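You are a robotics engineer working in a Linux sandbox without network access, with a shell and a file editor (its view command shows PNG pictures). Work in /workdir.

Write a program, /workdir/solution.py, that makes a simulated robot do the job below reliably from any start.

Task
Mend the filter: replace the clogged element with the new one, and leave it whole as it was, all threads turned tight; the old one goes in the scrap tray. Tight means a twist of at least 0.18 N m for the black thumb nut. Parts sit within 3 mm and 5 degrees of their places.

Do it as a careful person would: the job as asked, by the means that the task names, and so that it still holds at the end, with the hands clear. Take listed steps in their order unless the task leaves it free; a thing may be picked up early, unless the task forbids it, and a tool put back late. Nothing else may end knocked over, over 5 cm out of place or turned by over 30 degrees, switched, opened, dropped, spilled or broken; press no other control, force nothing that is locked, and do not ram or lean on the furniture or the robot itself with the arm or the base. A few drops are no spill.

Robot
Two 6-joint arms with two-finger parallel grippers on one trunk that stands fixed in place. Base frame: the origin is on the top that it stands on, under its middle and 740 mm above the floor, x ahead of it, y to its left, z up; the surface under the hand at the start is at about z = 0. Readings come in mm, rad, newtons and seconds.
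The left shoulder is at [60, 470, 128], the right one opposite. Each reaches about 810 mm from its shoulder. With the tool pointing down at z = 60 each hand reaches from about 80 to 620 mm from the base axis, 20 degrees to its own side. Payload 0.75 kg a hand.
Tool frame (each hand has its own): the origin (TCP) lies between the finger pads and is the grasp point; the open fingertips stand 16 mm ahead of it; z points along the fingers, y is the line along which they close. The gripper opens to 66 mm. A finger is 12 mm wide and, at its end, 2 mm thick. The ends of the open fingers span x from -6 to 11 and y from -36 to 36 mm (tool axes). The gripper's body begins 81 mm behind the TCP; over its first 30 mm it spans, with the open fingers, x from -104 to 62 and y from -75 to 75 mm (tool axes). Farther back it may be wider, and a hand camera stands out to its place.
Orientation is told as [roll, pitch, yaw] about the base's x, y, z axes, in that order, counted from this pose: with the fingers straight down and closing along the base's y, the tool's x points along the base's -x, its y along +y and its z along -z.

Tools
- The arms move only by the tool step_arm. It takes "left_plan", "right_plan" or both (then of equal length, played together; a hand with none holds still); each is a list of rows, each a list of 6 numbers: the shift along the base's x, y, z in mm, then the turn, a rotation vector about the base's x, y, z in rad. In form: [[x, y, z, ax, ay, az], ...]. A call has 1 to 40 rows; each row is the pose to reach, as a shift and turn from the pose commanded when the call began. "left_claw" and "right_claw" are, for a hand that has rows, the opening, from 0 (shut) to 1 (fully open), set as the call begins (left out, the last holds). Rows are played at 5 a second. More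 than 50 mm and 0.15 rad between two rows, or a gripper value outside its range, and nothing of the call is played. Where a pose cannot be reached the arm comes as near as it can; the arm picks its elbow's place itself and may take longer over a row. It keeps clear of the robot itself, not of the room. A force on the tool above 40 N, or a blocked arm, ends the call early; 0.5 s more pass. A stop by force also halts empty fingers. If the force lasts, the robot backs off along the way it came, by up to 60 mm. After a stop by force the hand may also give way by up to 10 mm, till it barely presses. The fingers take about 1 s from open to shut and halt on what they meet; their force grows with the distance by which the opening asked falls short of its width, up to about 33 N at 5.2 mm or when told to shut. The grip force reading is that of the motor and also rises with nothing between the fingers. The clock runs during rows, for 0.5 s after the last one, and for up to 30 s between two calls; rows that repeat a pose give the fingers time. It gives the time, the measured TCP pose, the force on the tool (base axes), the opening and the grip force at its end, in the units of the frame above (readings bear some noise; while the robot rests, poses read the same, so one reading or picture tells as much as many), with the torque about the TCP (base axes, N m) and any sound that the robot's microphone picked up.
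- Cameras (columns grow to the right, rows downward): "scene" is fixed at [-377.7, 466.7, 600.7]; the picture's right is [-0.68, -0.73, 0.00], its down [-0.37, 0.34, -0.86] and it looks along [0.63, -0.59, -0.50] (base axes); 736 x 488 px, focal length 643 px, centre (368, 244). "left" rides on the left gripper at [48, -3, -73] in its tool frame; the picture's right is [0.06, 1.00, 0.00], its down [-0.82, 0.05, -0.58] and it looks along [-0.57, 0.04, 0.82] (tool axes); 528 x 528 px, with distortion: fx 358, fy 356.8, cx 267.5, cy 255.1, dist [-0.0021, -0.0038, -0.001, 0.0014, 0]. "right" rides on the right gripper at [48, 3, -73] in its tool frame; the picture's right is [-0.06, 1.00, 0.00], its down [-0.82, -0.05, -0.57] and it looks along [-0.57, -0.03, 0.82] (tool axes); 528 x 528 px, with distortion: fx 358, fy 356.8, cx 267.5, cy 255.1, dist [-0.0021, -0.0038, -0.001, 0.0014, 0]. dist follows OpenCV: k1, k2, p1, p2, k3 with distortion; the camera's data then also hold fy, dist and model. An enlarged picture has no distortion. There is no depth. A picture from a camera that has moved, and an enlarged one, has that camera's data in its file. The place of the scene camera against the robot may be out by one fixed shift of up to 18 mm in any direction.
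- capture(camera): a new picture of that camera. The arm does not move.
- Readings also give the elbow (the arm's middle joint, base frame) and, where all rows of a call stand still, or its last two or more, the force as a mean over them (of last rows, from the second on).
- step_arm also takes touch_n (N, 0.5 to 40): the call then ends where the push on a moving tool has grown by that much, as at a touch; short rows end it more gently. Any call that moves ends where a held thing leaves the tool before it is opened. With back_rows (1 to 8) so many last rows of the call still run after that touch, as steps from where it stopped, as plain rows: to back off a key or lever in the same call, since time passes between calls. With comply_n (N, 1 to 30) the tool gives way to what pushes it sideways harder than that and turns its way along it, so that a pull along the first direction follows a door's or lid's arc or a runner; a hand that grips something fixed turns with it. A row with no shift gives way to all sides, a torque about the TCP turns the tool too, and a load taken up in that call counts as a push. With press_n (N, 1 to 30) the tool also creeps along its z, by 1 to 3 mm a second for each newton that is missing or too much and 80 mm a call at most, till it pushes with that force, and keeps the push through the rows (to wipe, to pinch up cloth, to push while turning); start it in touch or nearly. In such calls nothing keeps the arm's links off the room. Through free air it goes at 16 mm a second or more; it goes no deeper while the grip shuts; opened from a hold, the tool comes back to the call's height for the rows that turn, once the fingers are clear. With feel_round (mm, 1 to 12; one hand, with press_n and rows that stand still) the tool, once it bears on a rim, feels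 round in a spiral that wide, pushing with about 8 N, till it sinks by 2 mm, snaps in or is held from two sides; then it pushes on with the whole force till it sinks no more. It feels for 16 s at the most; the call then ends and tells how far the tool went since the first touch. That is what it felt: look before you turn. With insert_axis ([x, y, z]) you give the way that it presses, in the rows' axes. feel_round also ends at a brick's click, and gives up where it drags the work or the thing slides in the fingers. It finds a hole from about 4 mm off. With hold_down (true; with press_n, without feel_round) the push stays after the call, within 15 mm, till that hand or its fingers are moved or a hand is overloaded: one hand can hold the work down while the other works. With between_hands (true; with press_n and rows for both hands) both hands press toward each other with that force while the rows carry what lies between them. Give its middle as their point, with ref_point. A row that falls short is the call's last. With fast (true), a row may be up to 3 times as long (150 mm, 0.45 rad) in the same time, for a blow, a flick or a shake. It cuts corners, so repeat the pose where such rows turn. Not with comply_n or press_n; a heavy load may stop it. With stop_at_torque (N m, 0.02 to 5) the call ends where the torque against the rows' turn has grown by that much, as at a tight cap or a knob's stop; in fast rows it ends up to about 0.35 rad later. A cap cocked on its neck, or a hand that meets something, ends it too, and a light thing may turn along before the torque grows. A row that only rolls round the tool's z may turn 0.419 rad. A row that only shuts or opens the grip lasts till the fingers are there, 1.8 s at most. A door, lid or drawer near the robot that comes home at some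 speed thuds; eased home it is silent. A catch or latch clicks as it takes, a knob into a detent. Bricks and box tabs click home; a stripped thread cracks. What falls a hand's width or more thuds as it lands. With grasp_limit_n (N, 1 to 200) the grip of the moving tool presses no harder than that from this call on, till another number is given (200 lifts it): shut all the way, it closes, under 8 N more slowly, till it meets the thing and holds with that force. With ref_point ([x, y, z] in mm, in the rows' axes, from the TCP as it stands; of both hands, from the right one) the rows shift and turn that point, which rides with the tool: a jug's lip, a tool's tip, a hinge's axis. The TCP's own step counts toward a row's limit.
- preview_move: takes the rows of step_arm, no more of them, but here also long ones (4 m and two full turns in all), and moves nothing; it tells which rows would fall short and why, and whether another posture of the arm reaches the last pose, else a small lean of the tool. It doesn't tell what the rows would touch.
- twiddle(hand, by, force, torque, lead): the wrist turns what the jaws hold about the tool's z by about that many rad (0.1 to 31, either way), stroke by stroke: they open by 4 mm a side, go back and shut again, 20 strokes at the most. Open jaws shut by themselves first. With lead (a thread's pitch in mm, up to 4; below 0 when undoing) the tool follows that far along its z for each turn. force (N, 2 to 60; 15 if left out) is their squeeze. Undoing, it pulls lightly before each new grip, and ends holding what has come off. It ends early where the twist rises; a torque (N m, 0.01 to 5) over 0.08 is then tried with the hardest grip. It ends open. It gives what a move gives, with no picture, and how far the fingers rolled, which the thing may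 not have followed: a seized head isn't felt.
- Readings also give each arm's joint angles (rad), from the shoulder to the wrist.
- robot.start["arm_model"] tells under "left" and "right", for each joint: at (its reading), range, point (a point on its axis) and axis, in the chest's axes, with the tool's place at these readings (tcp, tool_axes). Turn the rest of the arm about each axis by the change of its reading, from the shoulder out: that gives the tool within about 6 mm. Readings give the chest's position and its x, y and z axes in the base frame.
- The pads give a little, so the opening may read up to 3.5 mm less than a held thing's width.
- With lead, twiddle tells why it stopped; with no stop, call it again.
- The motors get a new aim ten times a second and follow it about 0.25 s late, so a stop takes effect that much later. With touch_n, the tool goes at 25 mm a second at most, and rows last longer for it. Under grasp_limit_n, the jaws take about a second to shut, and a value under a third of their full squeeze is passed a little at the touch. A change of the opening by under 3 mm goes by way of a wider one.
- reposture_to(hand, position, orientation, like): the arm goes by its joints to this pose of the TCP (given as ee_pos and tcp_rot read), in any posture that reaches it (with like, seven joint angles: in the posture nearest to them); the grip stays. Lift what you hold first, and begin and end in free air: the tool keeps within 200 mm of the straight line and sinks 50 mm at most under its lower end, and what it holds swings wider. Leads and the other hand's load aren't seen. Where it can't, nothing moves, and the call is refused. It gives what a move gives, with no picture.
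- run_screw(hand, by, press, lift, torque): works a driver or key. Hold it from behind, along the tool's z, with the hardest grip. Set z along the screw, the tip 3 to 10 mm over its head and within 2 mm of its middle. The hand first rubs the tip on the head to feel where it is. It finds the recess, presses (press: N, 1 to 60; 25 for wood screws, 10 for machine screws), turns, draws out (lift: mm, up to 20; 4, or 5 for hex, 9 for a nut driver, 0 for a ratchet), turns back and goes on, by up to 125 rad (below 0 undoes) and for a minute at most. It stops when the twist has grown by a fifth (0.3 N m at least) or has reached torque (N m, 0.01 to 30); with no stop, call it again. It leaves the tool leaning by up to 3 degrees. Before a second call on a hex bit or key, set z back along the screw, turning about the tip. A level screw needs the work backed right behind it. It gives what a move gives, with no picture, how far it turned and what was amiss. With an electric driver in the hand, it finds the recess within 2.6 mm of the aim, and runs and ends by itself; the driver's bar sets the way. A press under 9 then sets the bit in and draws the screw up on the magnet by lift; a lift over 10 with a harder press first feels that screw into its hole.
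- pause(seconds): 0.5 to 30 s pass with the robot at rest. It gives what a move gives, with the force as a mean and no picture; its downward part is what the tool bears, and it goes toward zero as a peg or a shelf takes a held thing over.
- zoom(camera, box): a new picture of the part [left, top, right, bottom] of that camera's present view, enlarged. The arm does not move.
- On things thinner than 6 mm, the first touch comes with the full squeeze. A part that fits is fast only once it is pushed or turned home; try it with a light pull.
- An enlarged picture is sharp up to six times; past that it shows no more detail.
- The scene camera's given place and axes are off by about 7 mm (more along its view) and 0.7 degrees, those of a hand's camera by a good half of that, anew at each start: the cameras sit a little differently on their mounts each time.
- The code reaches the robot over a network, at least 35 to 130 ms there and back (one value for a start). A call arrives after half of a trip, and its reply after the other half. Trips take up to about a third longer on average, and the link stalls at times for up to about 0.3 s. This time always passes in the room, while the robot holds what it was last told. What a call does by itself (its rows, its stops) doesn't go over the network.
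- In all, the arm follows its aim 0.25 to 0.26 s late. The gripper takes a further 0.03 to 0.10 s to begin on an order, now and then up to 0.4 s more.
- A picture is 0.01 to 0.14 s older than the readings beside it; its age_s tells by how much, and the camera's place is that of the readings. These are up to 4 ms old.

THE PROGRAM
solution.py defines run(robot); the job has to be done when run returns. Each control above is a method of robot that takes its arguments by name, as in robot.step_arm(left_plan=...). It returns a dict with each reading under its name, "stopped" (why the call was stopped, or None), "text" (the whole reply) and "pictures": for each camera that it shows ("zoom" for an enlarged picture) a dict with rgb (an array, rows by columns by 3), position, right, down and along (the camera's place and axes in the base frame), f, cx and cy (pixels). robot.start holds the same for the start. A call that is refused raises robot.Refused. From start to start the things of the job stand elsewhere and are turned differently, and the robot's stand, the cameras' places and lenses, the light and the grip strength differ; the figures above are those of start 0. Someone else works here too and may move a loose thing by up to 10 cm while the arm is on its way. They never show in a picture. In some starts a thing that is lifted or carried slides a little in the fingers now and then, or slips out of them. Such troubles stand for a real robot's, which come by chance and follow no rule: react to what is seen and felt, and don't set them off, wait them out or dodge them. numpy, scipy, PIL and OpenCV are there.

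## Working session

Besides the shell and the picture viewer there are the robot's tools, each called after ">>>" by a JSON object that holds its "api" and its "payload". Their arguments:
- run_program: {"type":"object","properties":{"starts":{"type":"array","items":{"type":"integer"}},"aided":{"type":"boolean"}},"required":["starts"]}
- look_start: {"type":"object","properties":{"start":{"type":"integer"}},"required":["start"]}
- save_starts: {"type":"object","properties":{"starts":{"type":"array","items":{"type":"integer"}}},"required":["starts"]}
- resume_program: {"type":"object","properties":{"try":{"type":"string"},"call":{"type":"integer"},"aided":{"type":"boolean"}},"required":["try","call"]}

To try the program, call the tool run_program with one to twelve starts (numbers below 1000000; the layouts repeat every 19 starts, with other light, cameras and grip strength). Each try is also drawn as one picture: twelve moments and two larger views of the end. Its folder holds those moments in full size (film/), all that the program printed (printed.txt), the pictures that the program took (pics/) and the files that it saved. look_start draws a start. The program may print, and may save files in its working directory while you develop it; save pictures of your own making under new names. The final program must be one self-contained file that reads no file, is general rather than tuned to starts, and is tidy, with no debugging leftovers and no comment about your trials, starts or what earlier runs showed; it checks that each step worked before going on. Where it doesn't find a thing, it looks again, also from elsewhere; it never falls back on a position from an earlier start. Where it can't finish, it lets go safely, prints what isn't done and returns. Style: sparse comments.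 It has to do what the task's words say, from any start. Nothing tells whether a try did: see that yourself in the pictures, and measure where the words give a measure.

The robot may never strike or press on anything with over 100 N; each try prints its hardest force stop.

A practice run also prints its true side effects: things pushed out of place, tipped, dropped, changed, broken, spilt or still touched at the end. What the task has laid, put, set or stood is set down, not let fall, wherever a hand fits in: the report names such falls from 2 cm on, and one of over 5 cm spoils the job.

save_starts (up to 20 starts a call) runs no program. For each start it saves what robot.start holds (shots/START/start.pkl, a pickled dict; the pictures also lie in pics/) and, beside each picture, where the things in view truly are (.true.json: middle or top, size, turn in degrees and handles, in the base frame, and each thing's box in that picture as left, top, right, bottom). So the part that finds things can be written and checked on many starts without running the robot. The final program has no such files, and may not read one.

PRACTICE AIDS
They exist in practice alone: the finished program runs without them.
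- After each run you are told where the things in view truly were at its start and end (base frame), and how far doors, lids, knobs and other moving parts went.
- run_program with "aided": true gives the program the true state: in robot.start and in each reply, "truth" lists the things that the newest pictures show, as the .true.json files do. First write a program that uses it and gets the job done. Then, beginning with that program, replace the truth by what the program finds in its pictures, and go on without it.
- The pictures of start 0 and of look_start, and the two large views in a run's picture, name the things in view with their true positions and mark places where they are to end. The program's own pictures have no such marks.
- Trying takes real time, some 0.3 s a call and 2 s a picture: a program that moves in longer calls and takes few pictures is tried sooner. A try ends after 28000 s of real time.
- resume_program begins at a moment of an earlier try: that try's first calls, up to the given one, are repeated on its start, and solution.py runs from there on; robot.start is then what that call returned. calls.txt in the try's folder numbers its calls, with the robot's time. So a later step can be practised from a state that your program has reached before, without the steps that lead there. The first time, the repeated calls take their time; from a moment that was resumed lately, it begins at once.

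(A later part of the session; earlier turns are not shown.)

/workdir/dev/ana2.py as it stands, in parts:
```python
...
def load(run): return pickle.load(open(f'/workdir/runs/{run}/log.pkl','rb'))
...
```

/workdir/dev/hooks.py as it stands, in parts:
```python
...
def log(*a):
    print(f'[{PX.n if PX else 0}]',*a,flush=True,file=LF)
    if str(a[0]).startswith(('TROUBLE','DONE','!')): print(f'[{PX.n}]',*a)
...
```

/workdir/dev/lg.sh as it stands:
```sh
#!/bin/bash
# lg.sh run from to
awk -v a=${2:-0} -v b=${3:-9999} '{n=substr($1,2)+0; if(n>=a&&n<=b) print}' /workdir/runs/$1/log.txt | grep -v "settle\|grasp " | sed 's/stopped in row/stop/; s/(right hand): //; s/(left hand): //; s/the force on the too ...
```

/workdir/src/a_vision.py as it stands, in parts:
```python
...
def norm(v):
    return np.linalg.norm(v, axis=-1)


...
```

>>> {"api": "run_program", "payload": {"starts": [3,5,8,9,11,12,13,14,15,16,17,18], "aided": true}}

```text
start 3: the program ran to its end; ended at 340 s after 148 calls; force stops 0; side effects: vf clogged is still touched; picture: runs/024_start3/film.png
truly, at the start (base frame, mm): element middle [267.0, -247.0, 28.0], turned 132.0 degrees; clear filter bowl middle [255.0, -110.0, 80.0], turned -90.0 degrees; black thumb nut middle [255.0, -110.0, 126.0], turned -90.0 degrees; clogged element middle [255.0, -110.0, 79.0], turned -90.0 degrees; scrap tray top [173.0, 78.0, 4.0], turned -73.0 degrees; medium yellow-capped cup middle [433.0, 525.0, 84.0], turned 95.0 degrees; small yellow-capped cup middle [461.0, 460.0, 79.0], turned 169.0 degrees; large blue-capped cup middle [457.0, 590.0, 88.0], turned -50.0 degrees; large yellow-capped cup middle [429.0, 660.0, 88.0], turned -53.0 degrees; medium yellow-capped cup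 middle [459.0, 725.0, 84.0], turned 58.0 degrees; filter leaflet middle [542.0, -168.0, 133.0], turned -83.0 degrees
truly, at the end (base frame, mm): element middle [267.0, -247.0, 28.0], turned 132.0 degrees; clear filter bowl middle [366.0, -230.0, 36.0], turned -96.0 degrees; black thumb nut middle [121.0, -94.0, 10.0], turned 73.0 degrees; clogged element middle [102.0, 154.0, 267.0], turned -22.0 degrees; scrap tray top [173.0, 78.0, 4.0], turned -73.0 degrees; scrap tray middle [173.0, 78.0, 18.0], turned -73.0 degrees; filter leaflet middle [542.0, -168.0, 133.0], turned -83.0 degrees
[148] TROUBLE the scrap tray does not stay in its place

start 5: the program ran to its end; ended at 264 s after 127 calls; force stops 0; side effects: none; picture: runs/024_start5/film.png
truly, at the start (base frame, mm): element middle [150.0, -251.0, 28.0], turned -115.0 degrees; clear filter bowl middle [155.0, -110.0, 80.0], turned -90.0 degrees; black thumb nut middle [155.0, -110.0, 126.0], turned -90.0 degrees; clogged element middle [155.0, -110.0, 79.0], turned -90.0 degrees; scrap tray top [295.0, 54.0, 4.0], turned -119.0 degrees; small yellow-capped cup middle [361.0, 460.0, 79.0], turned 169.0 degrees; medium yellow-capped cup middle [333.0, 525.0, 84.0], turned 95.0 degrees; large blue-capped cup middle [357.0, 590.0, 88.0], turned -50.0 degrees; filter leaflet middle [469.0, -272.0, 133.0], turned -89.0 degrees; large yellow-capped cup middle [329.0, 660.0, 88.0], turned -53.0 degrees
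truly, at the end (base frame, mm): element middle [150.0, -251.0, 28.0], turned -115.0 degrees; clear filter bowl middle [298.0, -260.0, 36.0], turned -143.0 degrees; black thumb nut middle [291.0, -157.0, 10.0], turned -98.0 degrees; clogged element middle [155.0, -110.0, 79.0], turned -90.0 degrees; scrap tray top [295.0, 54.0, 4.0], turned -119.0 degrees; scrap tray middle [295.0, 54.0, 18.0], turned -119.0 degrees; filter leaflet middle [469.0, -272.0, 133.0], turned -89.0 degrees
[127] TROUBLE the clogged element was not found

start 8: the program ran to its end; ended at 498 s after 275 calls; force stops 0; side effects: none; picture: runs/024_start8/film.png
truly, at the start (base frame, mm): element middle [230.0, -185.0, 28.0], turned -32.0 degrees; clear filter bowl middle [205.0, -10.0, 80.0], turned -90.0 degrees; black thumb nut middle [205.0, -10.0, 126.0], turned -90.0 degrees; clogged element middle [205.0, -10.0, 79.0], turned -90.0 degrees; scrap tray top [274.0, 211.0, 4.0], turned -77.0 degrees; scrap tray middle [274.0, 211.0, 18.0], turned -77.0 degrees; filter leaflet middle [493.0, 46.0, 133.0], turned -90.0 degrees
truly, at the end (base frame, mm): element middle [205.0, -11.0, 79.0], turned -29.0 degrees; clear filter bowl middle [204.0, -10.0, 80.0], turned 29.0 degrees; black thumb nut middle [205.0, -10.0, 125.0], turned 113.0 degrees; clogged element middle [273.0, 220.0, 32.0], turned -90.0 degrees; scrap tray top [275.0, 211.0, 4.0], turned -77.0 degrees; scrap tray middle [275.0, 211.0, 18.0], turned -77.0 degrees; filter leaflet middle [493.0, 46.0, 133.0], turned -90.0 degrees
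[275] DONE

start 9: the program ran to its end; ended at 307 s after 158 calls; force stops 0; side effects: none; picture: runs/024_start9/film.png
truly, at the start (base frame, mm): element middle [252.0, -15.0, 28.0], turned 169.0 degrees; clear filter bowl middle [205.0, -110.0, 80.0], turned -90.0 degrees; black thumb nut middle [205.0, -110.0, 126.0], turned -90.0 degrees; clogged element middle [205.0, -110.0, 79.0], turned -90.0 degrees; scrap tray top [190.0, 107.0, 4.0], turned -83.0 degrees; filter leaflet middle [447.0, -78.0, 133.0], turned -82.0 degrees; scrap tray middle [190.0, 107.0, 18.0], turned -83.0 degrees
truly, at the end (base frame, mm): element middle [193.0, 108.0, 32.0], turned 162.0 degrees; clear filter bowl middle [432.0, -388.0, 36.0], turned -92.0 degrees; black thumb nut middle [303.0, -214.0, 10.0], turned -152.0 degrees; clogged element middle [205.0, -110.0, 79.0], turned -90.0 degrees; scrap tray top [190.0, 106.0, 4.0], turned -83.0 degrees; filter leaflet middle [447.0, -78.0, 133.0], turned -82.0 degrees; scrap tray middle [190.0, 106.0, 18.0], turned -83.0 degrees
[158] TROUBLE the new element was not found

start 11: the program ran to its end; ended at 375 s after 172 calls; force stops 0; side effects: vf clogged is still touched; picture: runs/024_start11/film.png
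truly, at the start (base frame, mm): element middle [190.0, -194.0, 28.0], turned -127.0 degrees; clear filter bowl middle [255.0, -110.0, 80.0], turned -90.0 degrees; black thumb nut middle [255.0, -110.0, 126.0], turned -90.0 degrees; clogged element middle [255.0, -110.0, 79.0], turned -90.0 degrees; medium yellow-capped cup middle [433.0, 525.0, 84.0], turned 95.0 degrees; small yellow-capped cup middle [461.0, 460.0, 79.0], turned 169.0 degrees; large blue-capped cup middle [457.0, 590.0, 88.0], turned -50.0 degrees; large yellow-capped cup middle [429.0, 660.0, 88.0], turned -53.0 degrees; filter leaflet middle [585.0, -146.0, 133.0], turned -106.0 degrees
truly, at the end (base frame, mm): element middle [190.0, -194.0, 28.0], turned -127.0 degrees; clear filter bowl middle [354.0, -229.0, 36.0], turned -96.0 degrees; black thumb nut middle [118.0, -95.0, 10.0], turned 81.0 degrees; clogged element middle [242.0, 289.0, 254.0], turned -32.0 degrees; scrap tray top [290.0, 87.0, 4.0], turned -69.0 degrees; scrap tray middle [290.0, 87.0, 18.0], turned -69.0 degrees; filter leaflet middle [585.0, -146.0, 133.0], turned -106.0 degrees
[172] TROUBLE the scrap tray does not stay in its place

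start 12: the program ran to its end; ended at 519 s after 277 calls; force stops 0; side effects: none; picture: runs/024_start12/film.png
truly, at the start (base frame, mm): element middle [258.0, -220.0, 28.0], turned -116.0 degrees; clear filter bowl middle [205.0, -10.0, 80.0], turned -90.0 degrees; black thumb nut middle [205.0, -10.0, 126.0], turned -90.0 degrees; clogged element middle [205.0, -10.0, 79.0], turned -90.0 degrees; scrap tray top [239.0, 205.0, 4.0], turned -109.0 degrees; scrap tray middle [239.0, 205.0, 18.0], turned -109.0 degrees; filter leaflet middle [532.0, 33.0, 133.0], turned -99.0 degrees
truly, at the end (base frame, mm): element middle [204.0, -10.0, 79.0], turned -125.0 degrees; clear filter bowl middle [205.0, -10.0, 80.0], turned -90.0 degrees; black thumb nut middle [205.0, -10.0, 125.0], turned -144.0 degrees; clogged element middle [242.0, 203.0, 32.0], turned -90.0 degrees; scrap tray top [239.0, 205.0, 4.0], turned -109.0 degrees; scrap tray middle [239.0, 205.0, 18.0], turned -109.0 degrees; small yellow-capped cup middle [411.0, 560.0, 79.0], turned 169.0 degrees; medium yellow-capped cup middle [383.0, 625.0, 84.0], turned 95.0 degrees; large blue-capped cup middle [407.0, 690.0, 88.0], turned -50.0 degrees
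[277] DONE

start 13: the program ran to its end; ended at 487 s after 263 calls; force stops 0; side effects: none; picture: runs/024_start13/film.png
truly, at the start (base frame, mm): element middle [224.0, -284.0, 28.0], turned -67.0 degrees; clear filter bowl middle [205.0, -60.0, 80.0], turned -90.0 degrees; black thumb nut middle [205.0, -60.0, 126.0], turned -90.0 degrees; clogged element middle [205.0, -60.0, 79.0], turned -90.0 degrees; scrap tray top [222.0, 146.0, 4.0], turned -85.0 degrees; scrap tray middle [222.0, 146.0, 18.0], turned -85.0 degrees; filter leaflet middle [476.0, -199.0, 133.0], turned -89.0 degrees
truly, at the end (base frame, mm): element middle [204.0, -61.0, 79.0], turned -72.0 degrees; clear filter bowl middle [205.0, -61.0, 80.0], turned -91.0 degrees; black thumb nut middle [205.0, -60.0, 125.0], turned 82.0 degrees; clogged element middle [226.0, 135.0, 32.0], turned -90.0 degrees; scrap tray top [224.0, 144.0, 4.0], turned -85.0 degrees; small yellow-capped cup middle [411.0, 510.0, 79.0], turned 169.0 degrees; filter leaflet middle [476.0, -199.0, 133.0], turned -89.0 degrees; medium yellow-capped cup middle [383.0, 575.0, 84.0], turned 95.0 degrees; scrap tray middle [224.0, 144.0, 18.0], turned -85.0 degrees
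[263] DONE

start 14: the program ran to its end; ended at 507 s after 274 calls; force stops 0; side effects: none; picture: runs/024_start14/film.png
truly, at the start (base frame, mm): element middle [176.0, -206.0, 28.0], turned 66.0 degrees; clear filter bowl middle [155.0, -10.0, 80.0], turned -90.0 degrees; black thumb nut middle [155.0, -10.0, 126.0], turned -90.0 degrees; clogged element middle [155.0, -10.0, 79.0], turned -90.0 degrees; scrap tray top [100.0, 205.0, 4.0], turned -106.0 degrees; filter leaflet middle [448.0, -87.0, 133.0], turned -71.0 degrees; scrap tray middle [100.0, 205.0, 18.0], turned -106.0 degrees
truly, at the end (base frame, mm): element middle [155.0, -11.0, 79.0], turned 60.0 degrees; clear filter bowl middle [155.0, -10.0, 80.0], turned -90.0 degrees; black thumb nut middle [155.0, -10.0, 125.0], turned 97.0 degrees; clogged element middle [99.0, 206.0, 32.0], turned -83.0 degrees; scrap tray top [101.0, 202.0, 4.0], turned -106.0 degrees; scrap tray middle [101.0, 202.0, 18.0], turned -106.0 degrees; filter leaflet middle [448.0, -87.0, 133.0], turned -71.0 degrees
[274] DONE

start 15: the program ran to its end; ended at 541 s after 276 calls; force stops 0; side effects: none; picture: runs/024_start15/film.png
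truly, at the start (base frame, mm): element middle [163.0, -119.0, 28.0], turned -72.0 degrees; clear filter bowl middle [255.0, -60.0, 80.0], turned -90.0 degrees; black thumb nut middle [255.0, -60.0, 126.0], turned -90.0 degrees; clogged element middle [255.0, -60.0, 79.0], turned -90.0 degrees; scrap tray top [230.0, 159.0, 4.0], turned -78.0 degrees; scrap tray middle [230.0, 159.0, 18.0], turned -78.0 degrees; filter leaflet middle [551.0, -98.0, 133.0], turned -72.0 degrees
truly, at the end (base frame, mm): element middle [255.0, -59.0, 79.0], turned 92.0 degrees; clear filter bowl middle [255.0, -60.0, 80.0], turned -90.0 degrees; black thumb nut middle [255.0, -60.0, 125.0], turned 92.0 degrees; clogged element middle [235.0, 140.0, 32.0], turned -90.0 degrees; scrap tray top [232.0, 156.0, 4.0], turned -78.0 degrees; small yellow-capped cup middle [461.0, 510.0, 79.0], turned 169.0 degrees; scrap tray middle [232.0, 156.0, 18.0], turned -78.0 degrees; filter leaflet middle [551.0, -98.0, 133.0], turned -72.0 degrees
[276] DONE

start 16: the program ran to its end; ended at 530 s after 288 calls; force stops 0; side effects: none; picture: runs/024_start16/film.png
truly, at the start (base frame, mm): element middle [316.0, -290.0, 28.0], turned -47.0 degrees; clear filter bowl middle [255.0, -10.0, 80.0], turned -90.0 degrees; black thumb nut middle [255.0, -10.0, 126.0], turned -90.0 degrees; clogged element middle [255.0, -10.0, 79.0], turned -90.0 degrees; scrap tray top [274.0, 223.0, 4.0], turned -121.0 degrees; filter leaflet middle [505.0, 67.0, 133.0], turned -88.0 degrees; scrap tray middle [274.0, 223.0, 18.0], turned -121.0 degrees
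truly, at the end (base frame, mm): element middle [254.0, -10.0, 79.0], turned -50.0 degrees; clear filter bowl middle [254.0, -10.0, 80.0], turned -96.0 degrees; black thumb nut middle [255.0, -10.0, 125.0], turned 87.0 degrees; clogged element middle [274.0, 222.0, 32.0], turned -90.0 degrees; scrap tray top [275.0, 222.0, 4.0], turned -121.0 degrees; scrap tray middle [275.0, 222.0, 18.0], turned -121.0 degrees; filter leaflet middle [505.0, 67.0, 133.0], turned -88.0 degrees
[288] DONE

start 17: the program ran to its end; ended at 539 s after 282 calls; force stops 0; side effects: none; picture: runs/024_start17/film.png
truly, at the start (base frame, mm): element middle [169.0, -256.0, 28.0], turned 32.0 degrees; clear filter bowl middle [205.0, -10.0, 80.0], turned -90.0 degrees; black thumb nut middle [205.0, -10.0, 126.0], turned -90.0 degrees; clogged element middle [205.0, -10.0, 79.0], turned -90.0 degrees; filter leaflet middle [492.0, 58.0, 133.0], turned -97.0 degrees; scrap tray middle [103.0, 213.0, 18.0], turned -87.0 degrees
truly, at the end (base frame, mm): element middle [205.0, -11.0, 79.0], turned 33.0 degrees; clear filter bowl middle [205.0, -11.0, 80.0], turned -137.0 degrees; black thumb nut middle [205.0, -10.0, 125.0], turned 87.0 degrees; clogged element middle [104.0, 219.0, 32.0], turned -90.0 degrees; scrap tray top [103.0, 212.0, 4.0], turned -87.0 degrees; small yellow-capped cup middle [411.0, 560.0, 79.0], turned 169.0 degrees; scrap tray middle [103.0, 212.0, 18.0], turned -87.0 degrees; medium yellow-capped cup middle [383.0, 625.0, 84.0], turned 95.0 degrees; filter leaflet middle [492.0, 58.0, 133.0], turned -97.0 degrees; large blue-capped cup middle [407.0, 690.0, 88.0], turned -50.0 degrees
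[282] DONE

start 18: the program ran to its end; ended at 635 s after 313 calls; force stops 0; side effects: none; picture: runs/024_start18/film.png
truly, at the start (base frame, mm): element middle [266.0, -139.0, 28.0], turned -18.0 degrees; clear filter bowl middle [205.0, -10.0, 80.0], turned -90.0 degrees; black thumb nut middle [205.0, -10.0, 126.0], turned -90.0 degrees; clogged element middle [205.0, -10.0, 79.0], turned -90.0 degrees; scrap tray top [90.0, 162.0, 4.0], turned -58.0 degrees; filter leaflet middle [530.0, 27.0, 133.0], turned -100.0 degrees; scrap tray middle [90.0, 162.0, 18.0], turned -58.0 degrees
truly, at the end (base frame, mm): element middle [206.0, -9.0, 79.0], turned -17.0 degrees; clear filter bowl middle [205.0, -10.0, 80.0], turned -90.0 degrees; black thumb nut middle [205.0, -10.0, 125.0], turned 54.0 degrees; clogged element middle [90.0, 161.0, 32.0], turned -95.0 degrees; scrap tray top [90.0, 160.0, 4.0], turned -58.0 degrees; small yellow-capped cup middle [411.0, 560.0, 79.0], turned 169.0 degrees; medium yellow-capped cup middle [383.0, 625.0, 84.0], turned 95.0 degrees; scrap tray middle [90.0, 160.0, 18.0], turned -58.0 degrees; large blue-capped cup middle [407.0, 690.0, 88.0], turned -50.0 degrees
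[313] DONE
```

```bash
cd /workdir; for s in 3 5 9; do echo "== $s"; dev/lg.sh 024_start$s | awk '/bowl off/{f=1} f' | head -18 | cut -c1-140; done; echo; for s in 8 12 13 14 15 16 17 18; do echo -n "$s: "; grep -h "pushed\|felt\|touched\|slip\|left the tool" runs/024_start$s/log.txt | awk '{printf "%s %s %s; ", $1,$2,$3}'; echo; done;  grep -h "  load" runs/024_start{8,12,13,14,15,16,17,18}/log.txt | sed 's/world.*T/T/; s/  */ /g' | sort -k3,4 | awk '{$1="";print}' | cut -c1-75 | paste - - 
```

```text
== 3
[100] === stage bowl off
[103] tray [161.67 73.33 28. ] 0.95 [[173.0, 78.0, 4.0], None]
[106] mark clogged element [ 0.04 -0.06 0.02] 0.91
[106] filter 4 [-3.98 1.37 1.69] [-0.13 -0.5 -0.43] 0.01
[109] tray [163.33 71.67 28. ] 0.94 [[173.0, 78.0, 4.0], None]
[113] pinpoint clogged element [ 2.84 1.7 105.94] 0.93 T[ 255 -110 79] tilt 0 yaw -90.0
[117] pinpoint clogged element [ 3.06 1.57 105.99] 0.91 T[ 255 -110 79] tilt 0 yaw -90.0
[126] tray [177.5 67.5 28. ] 0.35 [[173.0, 78.0, 4.0], None]
[129] tray [160. 62.5 28. ] 0.51 [[173.0, 78.0, 4.0], None]
[132] tray [179. 68. 28.] 0.33 [[173.0, 78.0, 4.0], None]
[135] tray [160. 62.5 28. ] 0.51 [[173.0, 78.0, 4.0], None]
[138] tray [179. 68. 28.] 0.32 [[173.0, 78.0, 4.0], None]
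[141] tray [160. 62.5 28. ] 0.53 [[173.0, 78.0, 4.0], None]
[144] tray [180. 67.5 28. ] 0.32 [[173.0, 78.0, 4.0], None]
[147] tray [160. 62.5 28. ] 0.53 [[173.0, 78.0, 4.0], None]
[147] === stage trouble
[148] TROUBLE the scrap tray does not stay in its place
== 5
[100] === stage bowl off
[103] tray [278.33 61.67 28. ] 0.65 [[295.0, 54.0, 4.0], None]
[106] mark clogged element [4.74 2.72 1.96] 0.82
[106] filter 3 [ 1.78 11.29 1.69] [-1.61 3.87 7.37] 0.02
[109] tray [280. 35. 28.] 0.49 [[295.0, 54.0, 4.0], None]
[113] pinpoint clogged element [ -0.38 -0.04 106.93] 0.22 T[ 155 -110 79] tilt 0 yaw -90.0
[116] spy clogged element [ 163.78 -138.51 56.35] 0.43 T[ 155 -110 79] tilt 0 yaw -90.0
[116] spy clogged element [128.98 -66.36 53.81] 0.25 T[ 155 -110 79] tilt 0 yaw -90.0
[116] spy clogged element [140.78 -70.58 54.23] 0.23 T[ 155 -110 79] tilt 0 yaw -90.0
[118] spy clogged element [237.18 94.44 56.87] 0.45 T[ 155 -110 79] tilt 0 yaw -90.0
[118] spy clogged element [210.04 33.26 57.19] 0.13 T[ 155 -110 79] tilt 0 yaw -90.0
[120] spy clogged element [254.32 104.93 55.29] 0.48 T[ 155 -110 79] tilt 0 yaw -90.0
[120] spy clogged element [261.36 118.41 55.21] 0.36 T[ 155 -110 79] tilt 0 yaw -90.0
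[120] spy clogged element [215.78 46.24 55.54] 0.33 T[ 155 -110 79] tilt 0 yaw -90.0
[122] spy clogged element [102.08 382.21 55.67] 0.27 T[ 155 -110 79] tilt 0 yaw -90.0
[124] spy clogged element [249.79 108.65 53.88] 0.34 T[ 155 -110 79] tilt 0 yaw -90.0
[124] spy clogged element [516.86 383.15 56.44] 0.22 T[ 155 -110 79] tilt 0 yaw -90.0
[126] spy clogged element [252.1 94.88 56.16] 0.43 T[ 155 -110 79] tilt 0 yaw -90.0
== 9
[102] === stage bowl off
[105] tray [165. 120. 28.] 0.94 [[190.0, 107.0, 4.0], None]
[108] mark clogged element [ 0.33 -0.28 0.01] 0.96
[108] filter 4 [-2.35 20.63 -1.45] [0.86 4.52 2.63] 0.04
[111] tray [195. 97.5 28. ] 0.87 [[190.0, 107.0, 4.0], None]
[115] pinpoint clogged element [ 1.1 0.45 107. ] 0.4 T[ 205 -110 79] tilt 0 yaw -90.0
[118] spy clogged element [257.55 -20.12 51.39] 0.97 T[ 205 -110 79] tilt 0 yaw -90.0
[121] spy clogged element [259.88 -20.05 51.58] 0.99 T[ 205 -110 79] tilt 0 yaw -90.0
[124] spy clogged element [259.66 -20.14 51.06] 0.98 T[ 205 -110 79] tilt 0 yaw -90.0
[137] tray [200. 100. 28.] 0.53 [[190.0, 107.0, 4.0], None]
[139] load clogged element [ 5.41 0.37 -9.29] [-0.99 0.46] 0.99 world [198.68 99.3 68.45] T[ 205 -110 79] tilt 0 yaw -90.0
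[141] >> step_arm {'touch_n': 8} -> stop 7 touch
[142] down stop 7 [ 2.45 -0.61 -1.25]
[145] === stage scrapped
[147] spy new element [205.91 84.72 56.8 ] 0.4 T[193 108 32] tilt 0 yaw 162.0
[147] spy new element [189.46 51.27 55.18] 0.33 T[193 108 32] tilt 0 yaw 162.0
[147] spy new element [251.48 57.66 55.19] 0.26 T[193 108 32] tilt 0 yaw 162.0
[149] spy new element [203.59 105.09 61.52] 0.78 T[193 108 32] tilt 0 yaw 162.0

8: [159] pushed 1.2; [185] pushed 1.8; [209] touched 123.7; 
12: [166] pushed -0.3; [197] pushed 0.5; [221] touched 124.1; 
13: [156] pushed -0.1; [183] pushed 0.3; [214] touched 123.6; 
14: [33] >> step_arm; [158] pushed 0.2; [186] pushed 5.6; [188] felt -0.4; [190] pushed 0.7; [216] touched 123.9; 
15: [171] pushed -0.1; [198] pushed 12.2; [200] felt 0.4; [202] pushed 0.5; [225] touched 123.0; 
16: [168] pushed 0.5; [201] pushed 1.0; [229] touched 124.2; 
17: [172] pushed 0.5; [200] pushed 0.5; [227] touched 123.2; 
18: [160] pushed -0.0; [193] pushed 9.6; [195] felt 8.0; [197] pushed 8.1; [199] felt 6.7; [201] pushed 6.7; [203] felt 5.3; [214] pushed 14.5; [216] felt 3.8; [218] pushed 4.0; [220] felt 4.4; [222] pushed 2.5; [260] touched 123.7; 
 load bowl [ 2.73 -0.19 -8.99] [-1.32 -0.32] 0.78 T[ 296 -130 61] tilt 2 ya	 load bowl [ 1.69 -0.25 -12.75] [-1.5 -0.55] 0.56 T[ 375 -263 55] tilt 1 ya
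 load bowl [ 2.82 -0.16 -13.12] [ 0.08 -0.03] 0.94 T[ 330 -198 73] tilt 0 y	 load bowl [ 3.24 0.2 -12.3 ] [-0.23 0.46] 0.89 T[ 354 -181 73] tilt 0 yaw 
 load bowl [ 3.72 -0.12 -12.4 ] [-0.21 0.37] 0.9 T[205 -61 179] tilt 0 yaw 	 load bowl [ 3.03 -0.08 -12.95] [0.2 0.47] 0.91 T[204 -11 178] tilt 0 yaw -
 load bowl [ 2.24 0.09 -12.73] [-0.8 0.81] 0.91 T[154 -11 182] tilt 1 yaw -	 load bowl [ 1.9 -0.26 -12.91] [-2. -0.09] 0.69 T[204 -11 171] tilt 2 yaw -
 load bowl [ 3.43 -0.25 -13.64] [-0.72 -0.23] 0.8 T[204 -10 180] tilt 0 yaw	 load bowl [ 3.04 0.07 -12.82] [-0.9 0.24] 0.75 T[204 -10 181] tilt 0 yaw -
 load bowl [ 1.89 -0.24 -13.19] [ 0.76 -0.69] 0.9 T[255 -60 180] tilt 1 yaw	 load bowl [ 2.68 0.02 -12.65] [-0.03 0.43] 0.9 T[254 -10 179] tilt 0 yaw -
 load bowl [ 2.25 -0.37 -11.45] [-1.36 -0.41] 0.78 T[208 -9 175] tilt 0 yaw	 load bowl [ 2.49 -0.34 -11.53] [ 0.1 -0.17] 0.9 T[ 156 -201 69] tilt 0 yaw
 load bowl [ 4.02 -0.23 -10.81] [-0. 0.12] 0.92 T[ 340 -221 69] tilt 1 yaw 	 load bowl [ 2.79 -0.38 -13.54] [-0.22 -0.4 ] 0.92 T[ 295 -202 71] tilt 0 y
 load bowl [ 3.73 -0.4 -12.61] [ 0.09 -0.12] 0.92 T[ 320 -101 71] tilt 0 ya	 load clogged element [ 2.59 0.15 -8.2 ] [-5.73 -0.08] 0.99 T[224 136 67] t
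 load clogged element [ 2.61 0.08 -11.26] [ 0.55 -0.17] 0.97 T[100 206 65] 	 load clogged element [ 3.15 -0.01 -10.59] [0.04 0.06] 0.96 T[ 91 162 65] t
 load clogged element [ 3.18 0. -8.12] [-0.3 -0.06] 0.97 T[272 221 67] tilt	 load clogged element [ 3.05 0.17 -8.96] [0.49 0.12] 0.97 T[244 201 66] til
 load clogged element [ 0.31 0.05 -10.65] [-10.81 -0.26] 0.98 T[235 141 64]	 load clogged element [ 2.28 0.33 -10.28] [0.31 0.24] 0.96 T[105 218 64] ti
 load clogged element [ 2.93 0. -10. ] [ 0.25 -0.1 ] 0.98 T[272 222 66] til	 load new element [ 3.18 -0.25 -11.04] [ 0.14 -0.19] 0.96 T[205 -60 170] ti
 load new element [ 2.49 -0.52 -10.78] [-0.04 -0.73] 0.97 T[154 -13 174] ti	 load new element [ 2.6 -0.43 -11.55] [ 0.25 -0.51] 0.98 T[205 -10 172] til
 load new element [ 2.38 -0.39 -9.28] [ 0.61 -0.3 ] 0.98 T[203 -10 172] til	 load new element [ 2.59 0.13 -9.75] [0.24 0.45] 0.97 T[204 -11 169] tilt 0
 load new element [ 3.44 -0.09 -9.81] [-0.28 -0.12] 0.95 T[255 -60 171] til	 load new element [ 1.35 -0.05 -10.66] [ 0.57 -0.16] 0.97 T[256 -11 173] ti
 load new element [ 3.41 0.02 -9.8 ] [-0.16 0.05] 0.95 T[206 -11 173] tilt 	 load thumb nut [-0.21 -0.3 -0.15] [-0.32 0.05] 0.93 T[205 -10 153] tilt 0 
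 load thumb nut [-0.27 -0.27 -1.86] [-0.66 -0.21] 0.96 T[207 -62 153] tilt 	 load thumb nut [ 1.33 -0.25 0.09] [-2.11 -0.37] 0.97 T[154 -9 152] tilt 1 
 load thumb nut [-0.75 0.08 -0.68] [0.11 0.56] 0.96 T[204 -11 153] tilt 0 y	 load thumb nut [ 0.33 -0.15 -0.79] [-0.54 -0.6 ] 0.98 T[257 -61 151] tilt 
 load thumb nut [ 0.22 -0.01 3.2 ] [-3.47 0.09] 0.87 T[205 -11 151] tilt 2 	 load thumb nut [-0.57 0.19 0.05] [-0.95 0.41] 0.98 T[256 -10 155] tilt 0 y
 load thumb nut [-1.41 -0.29 -0.38] [-0.25 0.52] 0.96 T[207 -10 152] tilt 0	 load thumb nut [ 1.66 -0.23 -1.41] [-0.38 0.05] 0.95 T[ 289 -170 43] tilt 
 load thumb nut [ 0.36 -0.34 -1.73] [0.26 0.06] 0.9 T[ 96 -90 44] tilt 1 ya	 load thumb nut [ 0.94 -0.05 0.16] [-0.39 -0.11] 0.94 T[ 308 -182 44] tilt 
 load thumb nut [ 1.79 -0.1 -2.05] [-0.38 0.29] 0.93 T[ 324 -197 44] tilt 1	 load thumb nut [-3.92 -0.17 3.33] [-5.72 0.6 ] 0.51 T[ 104 -106 37] tilt 5
 load thumb nut [ 1.12 -0.24 -1.65] [-0.46 -0.16] 0.91 T[ 230 -126 44] tilt	 load thumb nut [-0.43 -0.01 0.57] [-1.69 0.07] 0.89 T[ 250 -135 44] tilt 2
 load thumb nut [ 0.37 0.08 -0.19] [-0.34 0.54] 0.98 T[ 258 -140 49] tilt 0	
```

```bash
cd /workdir && dev/lg.sh 024_start18 60 262 | grep -v "turned\|gripped\|>> step_arm {'touch_n\|>> step_arm {'press" | cut -c1-160; dev/lg.sh 024_start15 105 150 | cut -c1-160
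```

```text
[65] pulled [ -0.56 -0.81 140.54] tilt [-0.31 0.28] q5 -2.6 F [ 2. 4.1 -14.9] [ 0.04 -0.04 -0.05] 28.0 T[205 -10 131] tilt 0 yaw -172.0 t 115.0
[73] pulled [ 0.01 1.3 144.67] tilt [ 0.07 -0.3 ] q5 -2.61 F [ 0.7 2.4 -3.3] [0.05 0.03 0.01] 28.2 T[204 -9 136] tilt 1 yaw 127.0 t 128.8
[74] spot [100. -90. 0.] 55.1419413859206 18.569024148318572
[79] load thumb nut [ 0.36 -0.34 -1.73] [0.26 0.06] 0.9 world [ 99.68 -90.73 44.22] T[ 96 -90 44] tilt 1 yaw -130.0
[82] down stop 8 [ 0.57 -1.2 0.22]
[84] === stage nut off
[88] pinpoint bowl [ -0.26 -0.54 116.62] 0.92 T[205 -10 80] tilt 0 yaw -90.0
[90] pinpoint bowl [ 0.19 -0.5 116.22] 0.89 T[205 -10 80] tilt 0 yaw -90.0
[94] spot [ 340. -220. 0.] 56.64693182963201 47.04040349954998
[98] load bowl [ 4.02 -0.23 -10.81] [-0. 0.12] 0.92 world [ 341. -222.35 69.12] T[ 340 -221 69] tilt 1 yaw -92.0
[101] down stop 8 [0.72 0.83 0.15]
[103] === stage bowl off
[106] tray [ 95. 167.5 28. ] 0.72 [[90.0, 162.0, 4.0], None]
[109] mark clogged element [-0.33 -0.57 0.07] 0.9
[109] filter 3 [-1.46 2.04 -1.2 ] [ 0.72 -0.04 3.09] 0.0
[112] tray [100. 160. 28.] 0.75 [[90.0, 162.0, 4.0], None]
[116] pinpoint clogged element [ 0.91 0.68 107.86] 0.92 T[205 -10 79] tilt 0 yaw -90.0
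[120] pinpoint clogged element [ 0.95 0.8 107.82] 0.92 T[205 -10 79] tilt 0 yaw -90.0
[129] tray [ 93.89 161.39 28. ] 0.51 [[90.0, 162.0, 4.0], None]
[131] load clogged element [ 3.15 -0.01 -10.59] [0.04 0.06] 0.96 world [ 94.62 162.28 65.84] T[ 91 162 65] tilt 0 yaw -95.0
[134] down stop 8 [-0.63 -0.23 0.41]
[137] === stage scrapped
[139] spy new element [ 268.3 -139.06 55.48] 0.92 T[ 266 -139 28] tilt 0 yaw -18.0
[141] spy new element [ 267.76 -140.22 56.04] 1.0 T[ 266 -139 28] tilt 0 yaw -18.0
[144] spy new element [ 268.01 -140.3 56.11] 0.98 T[ 266 -139 28] tilt 0 yaw -18.0
[149] filter 4 [-0.16 -0.02 -0.07] [0.01 0.04 0. ] 0.03
[150] load new element [ 2.6 -0.43 -11.55] [ 0.25 -0.51] 0.98 world [209.16 -10.38 171.95] T[205 -10 172] tilt 0 yaw -17.0
[157] aimed [ 0.35 -0.08 131.67] tilt [ 0.21 -0.39] q5 1.27 F [ 0.4 5.6 -0.2] [-0.16 0.13 0.01] 39.1 T[205 -10 159] tilt 1 yaw -17.0 t 298.2
[160] pushed -0.0 [ 3.42 0.74 95.43] tilt [-0.01 0.24] q5 1.26 F [-0.1 -0.1 -1.1] [ 0.12 -0.08 0.03] 39.1 T[206 -9 79] tilt 0 yaw -17.0 t 309.3
[164] mark new element [0.6 1.05 0.19] 0.87
[164] filter 5 [0.88 0.81 0.04] [-0.47 0.37 -0.15] 0.15
[165] pinpoint new element [ -0.06 -0.03 106.98] 0.89 T[206 -9 79] tilt 0 yaw -17.0
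[165] === stage new on
[167] spy bowl [ 341.31 -218.8 69.17] 0.92 T[ 340 -218 36] tilt 0 yaw -92.0
[169] spy bowl [ 338.56 -220.24 71.17] 0.9 T[ 340 -218 36] tilt 0 yaw -92.0
[172] spy bowl [ 338.05 -220.94 71.79] 0.99 T[ 340 -218 36] tilt 0 yaw -92.0
[180] filter 4 [0.3 0.63 0.14] [ 0.14 -0.07 0.02] 0.14
[181] load bowl [ 1.9 -0.26 -12.91] [-2. -0.09] 0.69 world [206.88 -11.72 180.71] T[204 -11 171] tilt 2 yaw -90.0
[191] aimed [ -1.15 -1.1 123.25] tilt [ 1.63 -1.09] q5 1.28 F [-0.5 2.4 -2.9] [0.1 0.02 0.02] 56.2 T[205 -10 81] tilt 1 yaw -90.0 t 348.3
[193] pushed 9.6 [ 0.99 -1.5 112.78] tilt [ 1.81 -0.7 ] q5 1.28 F [-1.1 -2. -2.1] [ 0.11 -0.09 0.01] 56.2 T[205 -10 80] tilt 1 yaw -90.0 t 350.3
[195] felt 8.0 [ -0.34 -2.71 111.14] tilt [ 2.15 -0.7 ] q5 1.32 F [ 0.2 -1.9 -1.9] [ 0.09 -0.09 0.03] 56.4 T[204 -11 80] tilt 0 yaw -91.0 t 368.5
[197] pushed 8.1 [ 0.12 -2.9 111.23] tilt [ 2.14 -0.69] q5 1.32 F [-0.2 -2.2 -0.2] [ 0.1 -0.11 0. ] 56.4 T[205 -11 80] tilt 0 yaw -91.0 t 370.8
[199] felt 6.7 [ 0.99 -1.72 109.91] tilt [2.15 0.37] q5 1.36 F [0.3 0.2 0.3] [ 0.21 -0.17 0.04] 56.5 T[206 -9 80] tilt 0 yaw -94.0 t 389.0
[201] pushed 6.7 [ 0.97 -1.81 109.85] tilt [2.14 0.43] q5 1.36 F [-0.6 -2.7 -2.6] [ 0.15 -0.12 0.03] 56.5 T[205 -9 80] tilt 0 yaw -94.0 t 391.1
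[203] felt 5.3 [ 0.08 -3.25 108.49] tilt [ 1.98 -0.11] q5 1.41 F [-0.3 -1.2 -1.9] [ 0.04 -0.09 0.02] 56.5 T[204 -11 80] tilt 0 yaw -97.0 t 409.4
[206] filter 3 [-0.3 0.12 -0. ] [-0. 0.04 0.09] 0.02
[207] load bowl [ 2.25 -0.37 -11.45] [-1.36 -0.41] 0.78 world [210.26 -10.03 178.23] T[208 -9 175] tilt 0 yaw -90.0
[212] aimed [ -0.2 -0.23 127.89] tilt [ 1.38 -0.7 ] q5 1.27 F [-2.9 -8.4 -3.6] [ 0.16 -0.01 0.03] 56.5 T[206 -8 91] tilt 1 yaw -89.0 t 422.2
[214] pushed 14.5 [ 1.52 -0.44 119.06] tilt [ 1.38 -0.88] q5 1.27 F [ 0.5 0.5 -1.4] [-0.03 -0.06 0.01] 56.5 T[205 -9 91] tilt 1 yaw -89.0 t 424.4
[216] felt 3.8 [ 1.47 -1.78 108.46] tilt [ 1.68 -0.31] q5 1.28 F [0.9 5. 1.4] [-0.18 -0.09 0.02] 56.5 T[205 -10 80] tilt 0 yaw -89.0 t 431.1
[218] pushed 4.0 [ 0.86 -2.44 108.63] tilt [ 1.59 -0.53] q5 1.28 F [-0.2 -2.6 -2.4] [ 0.07 -0.16 0.03] 56.5 T[205 -11 80] tilt 0 yaw -89.0 t 433.4
[220] felt 4.4 [ 0.62 -2.41 108.98] tilt [ 1.53 -1.12] q5 1.3 F [-0.6 -1.5 -0.9] [ 0.09 -0.1 0.05] 56.4 T[205 -11 82] tilt 0 yaw -91.0 t 450.8
[222] pushed 2.5 [ 1.24 -1.74 107.12] tilt [ 1.65 -0.81] q5 1.3 F [-0.8 -2. -1.9] [ 0.16 -0.13 0.01] 56.4 T[205 -10 80] tilt 0 yaw -90.0 t 453.2
[226] mark bowl [-0.39 0.35 0.37] 0.71
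[226] filter 5 [-0.8 -1.24 -0.35] [ 0.17 -0.34 -0.03] 0.04
[227] pinpoint bowl [ -0.41 -0.06 116.5 ] 0.88 T[205 -10 80] tilt 0 yaw -90.0
[227] === stage bowl on
[229] spy thumb nut [101.04 -90.1 16.82] 0.91 T[ 97 -91 10] tilt 0 yaw -130.0
[235] spy thumb nut [ 81.17 -43.51 18.02] 0.74 T[ 77 -44 10] tilt 0 yaw -130.0
[238] spy thumb nut [ 81.37 -44.53 19.59] 0.97 T[ 77 -44 10] tilt 0 yaw -130.0
[241] spy thumb nut [ 81.36 -44.99 19.49] 0.95 T[ 77 -44 10] tilt 0 yaw -130.0
[247] filter 4 [ 0.17 -0.22 0.05] [ 0.01 -0.02 -0.04] 0.06
[248] load thumb nut [-1.41 -0.29 -0.38] [-0.25 0.52] 0.96 world [209.97 -9.9 152.67] T[207 -10 152] tilt 0 yaw -123.0
[258] aimed [ -0.13 0.47 127.79] tilt [ 0.29 -0.69] q5 -2.59 F [-0.8 -2.8 0.8] [ 0.14 -0.11 0.02] 27.8 T[204 -11 136] tilt 1 yaw 99.0 t 505.5
[260] touched 123.7 [ 1.61 0.85 142.31] tilt [ 0.23 -0.54] q5 -2.6 F [-1.3 -3.5 -1.9] [ 0.07 -0.09 0.02] 27.8 T[205 -10 132] tilt 0 yaw 99.0 t 508.3
[105] down stop 7 [ 4.12 0.49 16.2 ]
[107] === stage bowl off
[110] tray [255. 162.5 28. ] 1.0 [[230.0, 159.0, 4.0], None]
[113] mark clogged element [-0.47 0.2 0.1 ] 0.91
[113] filter 4 [ 3. -2.85 -2.12] [ 1.13 -2.62 -1.15] 0.04
[116] tray [232.5 162.5 28. ] 0.99 [[230.0, 159.0, 4.0], None]
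[120] pinpoint clogged element [ -0.58 -1.12 108.02] 0.9 T[255 -60 79] tilt 0 yaw -90.0
[124] pinpoint clogged element [ -0.58 -1.07 108.37] 0.94 T[255 -60 79] tilt 0 yaw -90.0
[130] tray [234.77 142.05 28. ] 0.39 [[230.0, 159.0, 4.0], None]
[133] load clogged element [ 0.31 0.05 -10.65] [-10.81 -0.26] 0.98 world [233.79 144.05 63.32] T[235 141 64] tilt 0 yaw -90.0
[135] >> step_arm {'touch_n': 8} -> stop 8 touch
[136] down stop 8 [-1.53 0.38 -0.17]
[139] === stage scrapped
[141] spy new element [ 163.42 -117.42 56.51] 0.91 T[ 163 -119 28] tilt 0 yaw -72.0
[144] spy new element [ 164.36 -116.63 56.44] 0.94 T[ 163 -119 28] tilt 0 yaw -72.0
[148] spy new element [ 164.18 -116.45 56.14] 0.96 T[ 163 -119 28] tilt 0 yaw -72.0
```

```bash
cd /workdir && cat > dev/slides.py <<'EOF'
import pickle,sys,glob,numpy as np
np.set_printoptions(suppress=True,linewidth=200,precision=0)
for d in sorted(sum((glob.glob(f'/workdir/runs/{p}*') for p in sys.argv[1:]),[])):
    prev={}
    for t,k in pickle.load(open(d+'/log.pkl','rb')):
        if t not in('step_arm','reposture_to'): continue
        s=k['res']
        for side in('left','right'):
            p=np.array(s[side+'_ee_pos']); held=s[side+'_gripper_force']>15
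            c=[(np.linalg.norm(np.array(x['centre'])-p),x) for x in s.get('truth',[]) if 'centre' in x and abs(x['size'][0]-s[side+'_opening'])<4]
            if side in prev and held:
                c=[(0,x) for x in s.get('truth',[]) if x['name']==prev[side][0]]
            if not held or not c: prev.pop(side,None); continue
            x=min(c,key=lambda a:a[0])[1]; off=np.array(x['centre'])-p
            if side in prev and (abs(off[2]-prev[side][1][2])>4 or abs(x['tilt']-prev[side][3])>4):
                print(d[14:],k['n'],x['name'][:12],'d',off-prev[side][1],'tilt',prev[side][3],x['tilt'],'from',prev[side][2],'to',p,'rows',len(k['args'].get(side+'_plan',[])),'op',s[side+'_opening'],str(s['stopped'])[:30], [l for l in s['text'].split('\n') if 'sound' in l or 'heard' in l])
            prev[side]=(x['name'],off,p,x['tilt'])
EOF
python3 dev/slides.py 020 021 024
```

```text
024_start11 127 clogged elem d [-5.  3. -1.] tilt 0 10 from [299.  79. 172.] to [191. 116. 238.] rows 40 op 38.8 None []
024_start11 128 clogged elem d [-5. -3.  4.] tilt 10 23 from [191. 116. 238.] to [109. 146. 285.] rows 32 op 38.8 None []
024_start11 136 clogged elem d [12.  5. -3.] tilt 24 2 from [254. 287. 284.] to [277. 101. 186.] rows 40 op 38.8 None []
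024_start11 139 clogged elem d [-5.  2. -1.] tilt 0 9 from [280.  76. 172.] to [178. 117. 241.] rows 40 op 37.9 None []
024_start11 140 clogged elem d [-5. -3.  4.] tilt 9 21 from [178. 117. 241.] to [110. 145. 284.] rows 30 op 37.9 None []
024_start11 146 clogged elem d [-2. -4. -2.] tilt 22 17 from [ 71. 224. 285.] to [253. 288. 284.] rows 12 op 37.9 None []
024_start11 148 clogged elem d [12.  3. -5.] tilt 17 7 from [253. 288. 284.] to [277. 102. 187.] rows 40 op 37.9 None []
024_start11 151 clogged elem d [-4.  4. -0.] tilt 9 2 from [281.  75. 174.] to [180. 115. 240.] rows 40 op 37.9 None []
024_start11 152 clogged elem d [-5. -3. -1.] tilt 2 11 from [180. 115. 240.] to [111. 144. 286.] rows 31 op 37.9 None []
024_start11 160 clogged elem d [14.  2. -4.] tilt 11 11 from [252. 287. 284.] to [275.  98. 184.] rows 40 op 37.9 None []
024_start11 163 clogged elem d [-4.  5. -3.] tilt 13 2 from [277.  74. 175.] to [176. 116. 246.] rows 40 op 37.9 None []
024_start11 164 clogged elem d [-7. -3.  4.] tilt 2 11 from [176. 116. 246.] to [111. 144. 287.] rows 30 op 37.9 None []
024_start12 80 black thumb  d [ 0.  2. -4.] tilt 3 5 from [ 109. -100.  158.] to [ 104. -103.   48.] rows 7 op 28.1 None []
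024_start12 98 clear filter d [-2.  2. -8.] tilt 0 1 from [209.  -5. 195.] to [ 307. -124.  195.] rows 9 op 56.1 None []
024_start15 98 clear filter d [ -0.  -1. -15.] tilt 0 1 from [258. -58. 102.] to [259. -57. 193.] rows 18 op 56.4 None []
024_start18 96 clear filter d [-0.  3. -4.] tilt 0 1 from [213. -11. 198.] to [ 347. -219.  203.] rows 15 op 56.5 None []
024_start18 179 clear filter d [ 0. -2. -6.] tilt 1 2 from [ 344. -224.  203.] to [211. -10. 202.] rows 15 op 56.2 None []
024_start3 127 clogged elem d [-6.  0.  2.] tilt 0 15 from [161.  73. 172.] to [122. 133. 255.] rows 40 op 38.5 None []
024_start3 128 clogged elem d [-3. -2.  2.] tilt 15 22 from [122. 133. 255.] to [108. 153. 286.] rows 19 op 38.5 None []
024_start3 130 clogged elem d [ 8.  1. -3.] tilt 22 3 from [108. 153. 286.] to [147.  83. 200.] rows 40 op 38.5 None []
024_start3 133 clogged elem d [-6.  1.  3.] tilt 0 15 from [157.  65. 172.] to [121. 133. 259.] rows 40 op 38.6 None []
024_start3 134 clogged elem d [-3. -2.  0.] tilt 15 22 from [121. 133. 259.] to [109. 153. 284.] rows 18 op 38.6 None []
024_start3 136 clogged elem d [ 7.  2. -2.] tilt 22 3 from [109. 153. 284.] to [148.  85. 199.] rows 40 op 38.6 None []
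024_start3 139 clogged elem d [-5.  1.  2.] tilt 0 15 from [158.  64. 174.] to [120. 131. 258.] rows 40 op 38.6 None []
024_start3 140 clogged elem d [-3. -3.  1.] tilt 15 22 from [120. 131. 258.] to [109. 153. 285.] rows 18 op 38.6 None []
024_start3 142 clogged elem d [ 8.  2. -2.] tilt 22 3 from [109. 153. 285.] to [146.  85. 198.] rows 40 op 38.6 None []
024_start3 145 clogged elem d [-5.  0.  3.] tilt 0 15 from [158.  63. 174.] to [120. 132. 260.] rows 40 op 38.3 None []
024_start3 146 clogged elem d [-3. -2.  1.] tilt 15 21 from [120. 132. 260.] to [109. 153. 286.] rows 18 op 38.3 None []
```

```bash
cd /workdir && cat > /tmp/b.py <<'EOF'
import pickle,sys,glob,numpy as np
np.set_printoptions(suppress=True,linewidth=200,precision=0)
for d in ['024_start12','024_start15','024_start18','024_start13']:
    prev={}; line=''
    for t,k in pickle.load(open('/workdir/runs/'+d+'/log.pkl','rb')):
        if t not in('step_arm',): continue
        s=k['res']
        for side in('left','right'):
            p=np.array(s[side+'_ee_pos']); held=s[side+'_gripper_force']>15
            c=[(np.linalg.norm(np.array(x['centre'])-p),x) for x in s.get('truth',[]) if 'centre' in x and abs(x['size'][0]-s[side+'_opening'])<4]
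            if not held or not c:
                if side in prev and line.count(':')>5 and len(line)<700: print(d,line)
                if side in prev: line=''
                prev.pop(side,None); continue
            x=min(c,key=lambda a:a[0])[1]; off=np.array(x['centre'])-p
            if side not in prev: line=x['name'][:9]+' '; prev[side]=off[2]; last=None
            if last is None or abs(p[2]-last[2])>8 or np.linalg.norm(p-last)>20 or abs(off[2]-lo)>1.5: line+=f"[{k['n']} z{p[2]:.0f}]:{off[2]-prev[side]:.0f} "; last=p; lo=off[2]
            else: line+=':'*0
EOF
python3 /tmp/b.py | cut -c1-330
```

```text
024_start12 black thu [73 z135]:0 [76 z143]:1 [77 z161]:-3 [78 z163]:-3 [79 z158]:-3 [80 z48]:-7 [82 z23]:-7 
024_start12 clogged e [126 z103]:0 [127 z189]:0 [128 z194]:1 [129 z177]:1 [131 z88]:2 [133 z63]:1 [134 z54]:2 
024_start12 element [150 z44]:0 [151 z66]:1 [152 z180]:0 [153 z182]:3 [156 z170]:3 [165 z92]:3 
024_start12 clear fil [180 z56]:0 [181 z78]:-0 [182 z196]:0 [183 z198]:2 [187 z116]:2 [196 z99]:2 
024_start15 black thu [72 z140]:0 [75 z150]:-0 [76 z166]:1 [77 z165]:-0 [78 z160]:-1 [79 z53]:0 [81 z28]:-0 [82 z19]:0 
024_start15 clogged e [125 z95]:0 [126 z178]:-1 [128 z186]:-0 [129 z169]:-0 [131 z94]:-0 [132 z80]:-0 [134 z56]:-1 
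024_start15 element [154 z45]:0 [155 z69]:0 [156 z186]:0 [157 z190]:0 [161 z176]:-0 [170 z96]:-0 
024_start15 clear fil [186 z58]:0 [187 z82]:0 [188 z199]:-0 [189 z201]:1 [193 z119]:1 [199 z101]:1 
024_start15 black thu [215 z18]:0 [216 z42]:-0 [217 z157]:-0 [218 z160]:-0 [222 z148]:-0 [224 z140]:1 
024_start18 black thu [70 z138]:0 [74 z158]:0 [76 z167]:1 [77 z168]:-0 [78 z51]:-0 [80 z25]:1 [81 z16]:1 
024_start18 clear fil [93 z101]:0 [94 z192]:0 [96 z203]:-5 [97 z94]:-4 [99 z69]:-3 [100 z61]:-4 
024_start18 clogged e [124 z96]:0 [125 z181]:1 [127 z188]:0 [128 z170]:0 [130 z83]:-0 [132 z58]:-0 [133 z49]:0 
024_start18 element [145 z44]:0 [146 z63]:-0 [147 z187]:-1 [148 z187]:1 [151 z175]:1 [158 z94]:1 
024_start18 clear fil [176 z58]:0 [177 z83]:-0 [178 z203]:-3 [179 z202]:-9 [183 z123]:-9 [189 z112]:-8 [198 z108]:-6 [204 z193]:-4 [205 z202]:-4 [209 z118]:-4 [215 z107]:-4 
024_start18 black thu [243 z18]:0 [244 z42]:-0 [245 z164]:-1 [246 z160]:-0 [250 z149]:-1 [259 z140]:-0 
024_start13 black thu [66 z137]:0 [69 z147]:0 [70 z164]:0 [71 z161]:-1 [72 z156]:-1 [73 z50]:-1 [75 z25]:-1 
024_start13 clear fil [87 z102]:0 [88 z194]:-0 [89 z200]:-1 [90 z92]:-1 [92 z68]:-1 [93 z59]:-1 
024_start13 clogged e [117 z98]:0 [118 z181]:1 [119 z192]:-1 [120 z176]:-1 [122 z86]:-0 [124 z62]:-1 [125 z51]:-1 
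024_start13 element [140 z44]:0 [141 z68]:-0 [142 z183]:0 [143 z185]:2 [146 z172]:3 [155 z93]:2 
024_start13 clear fil [170 z58]:0 [171 z81]:0 [172 z196]:1 [173 z200]:1 [177 z119]:1 [182 z102]:1 
024_start13 black thu [197 z17]:0 [198 z39]:-0 [199 z154]:-0 [200 z159]:0 [204 z145]:1 [216 z137]:1 
```

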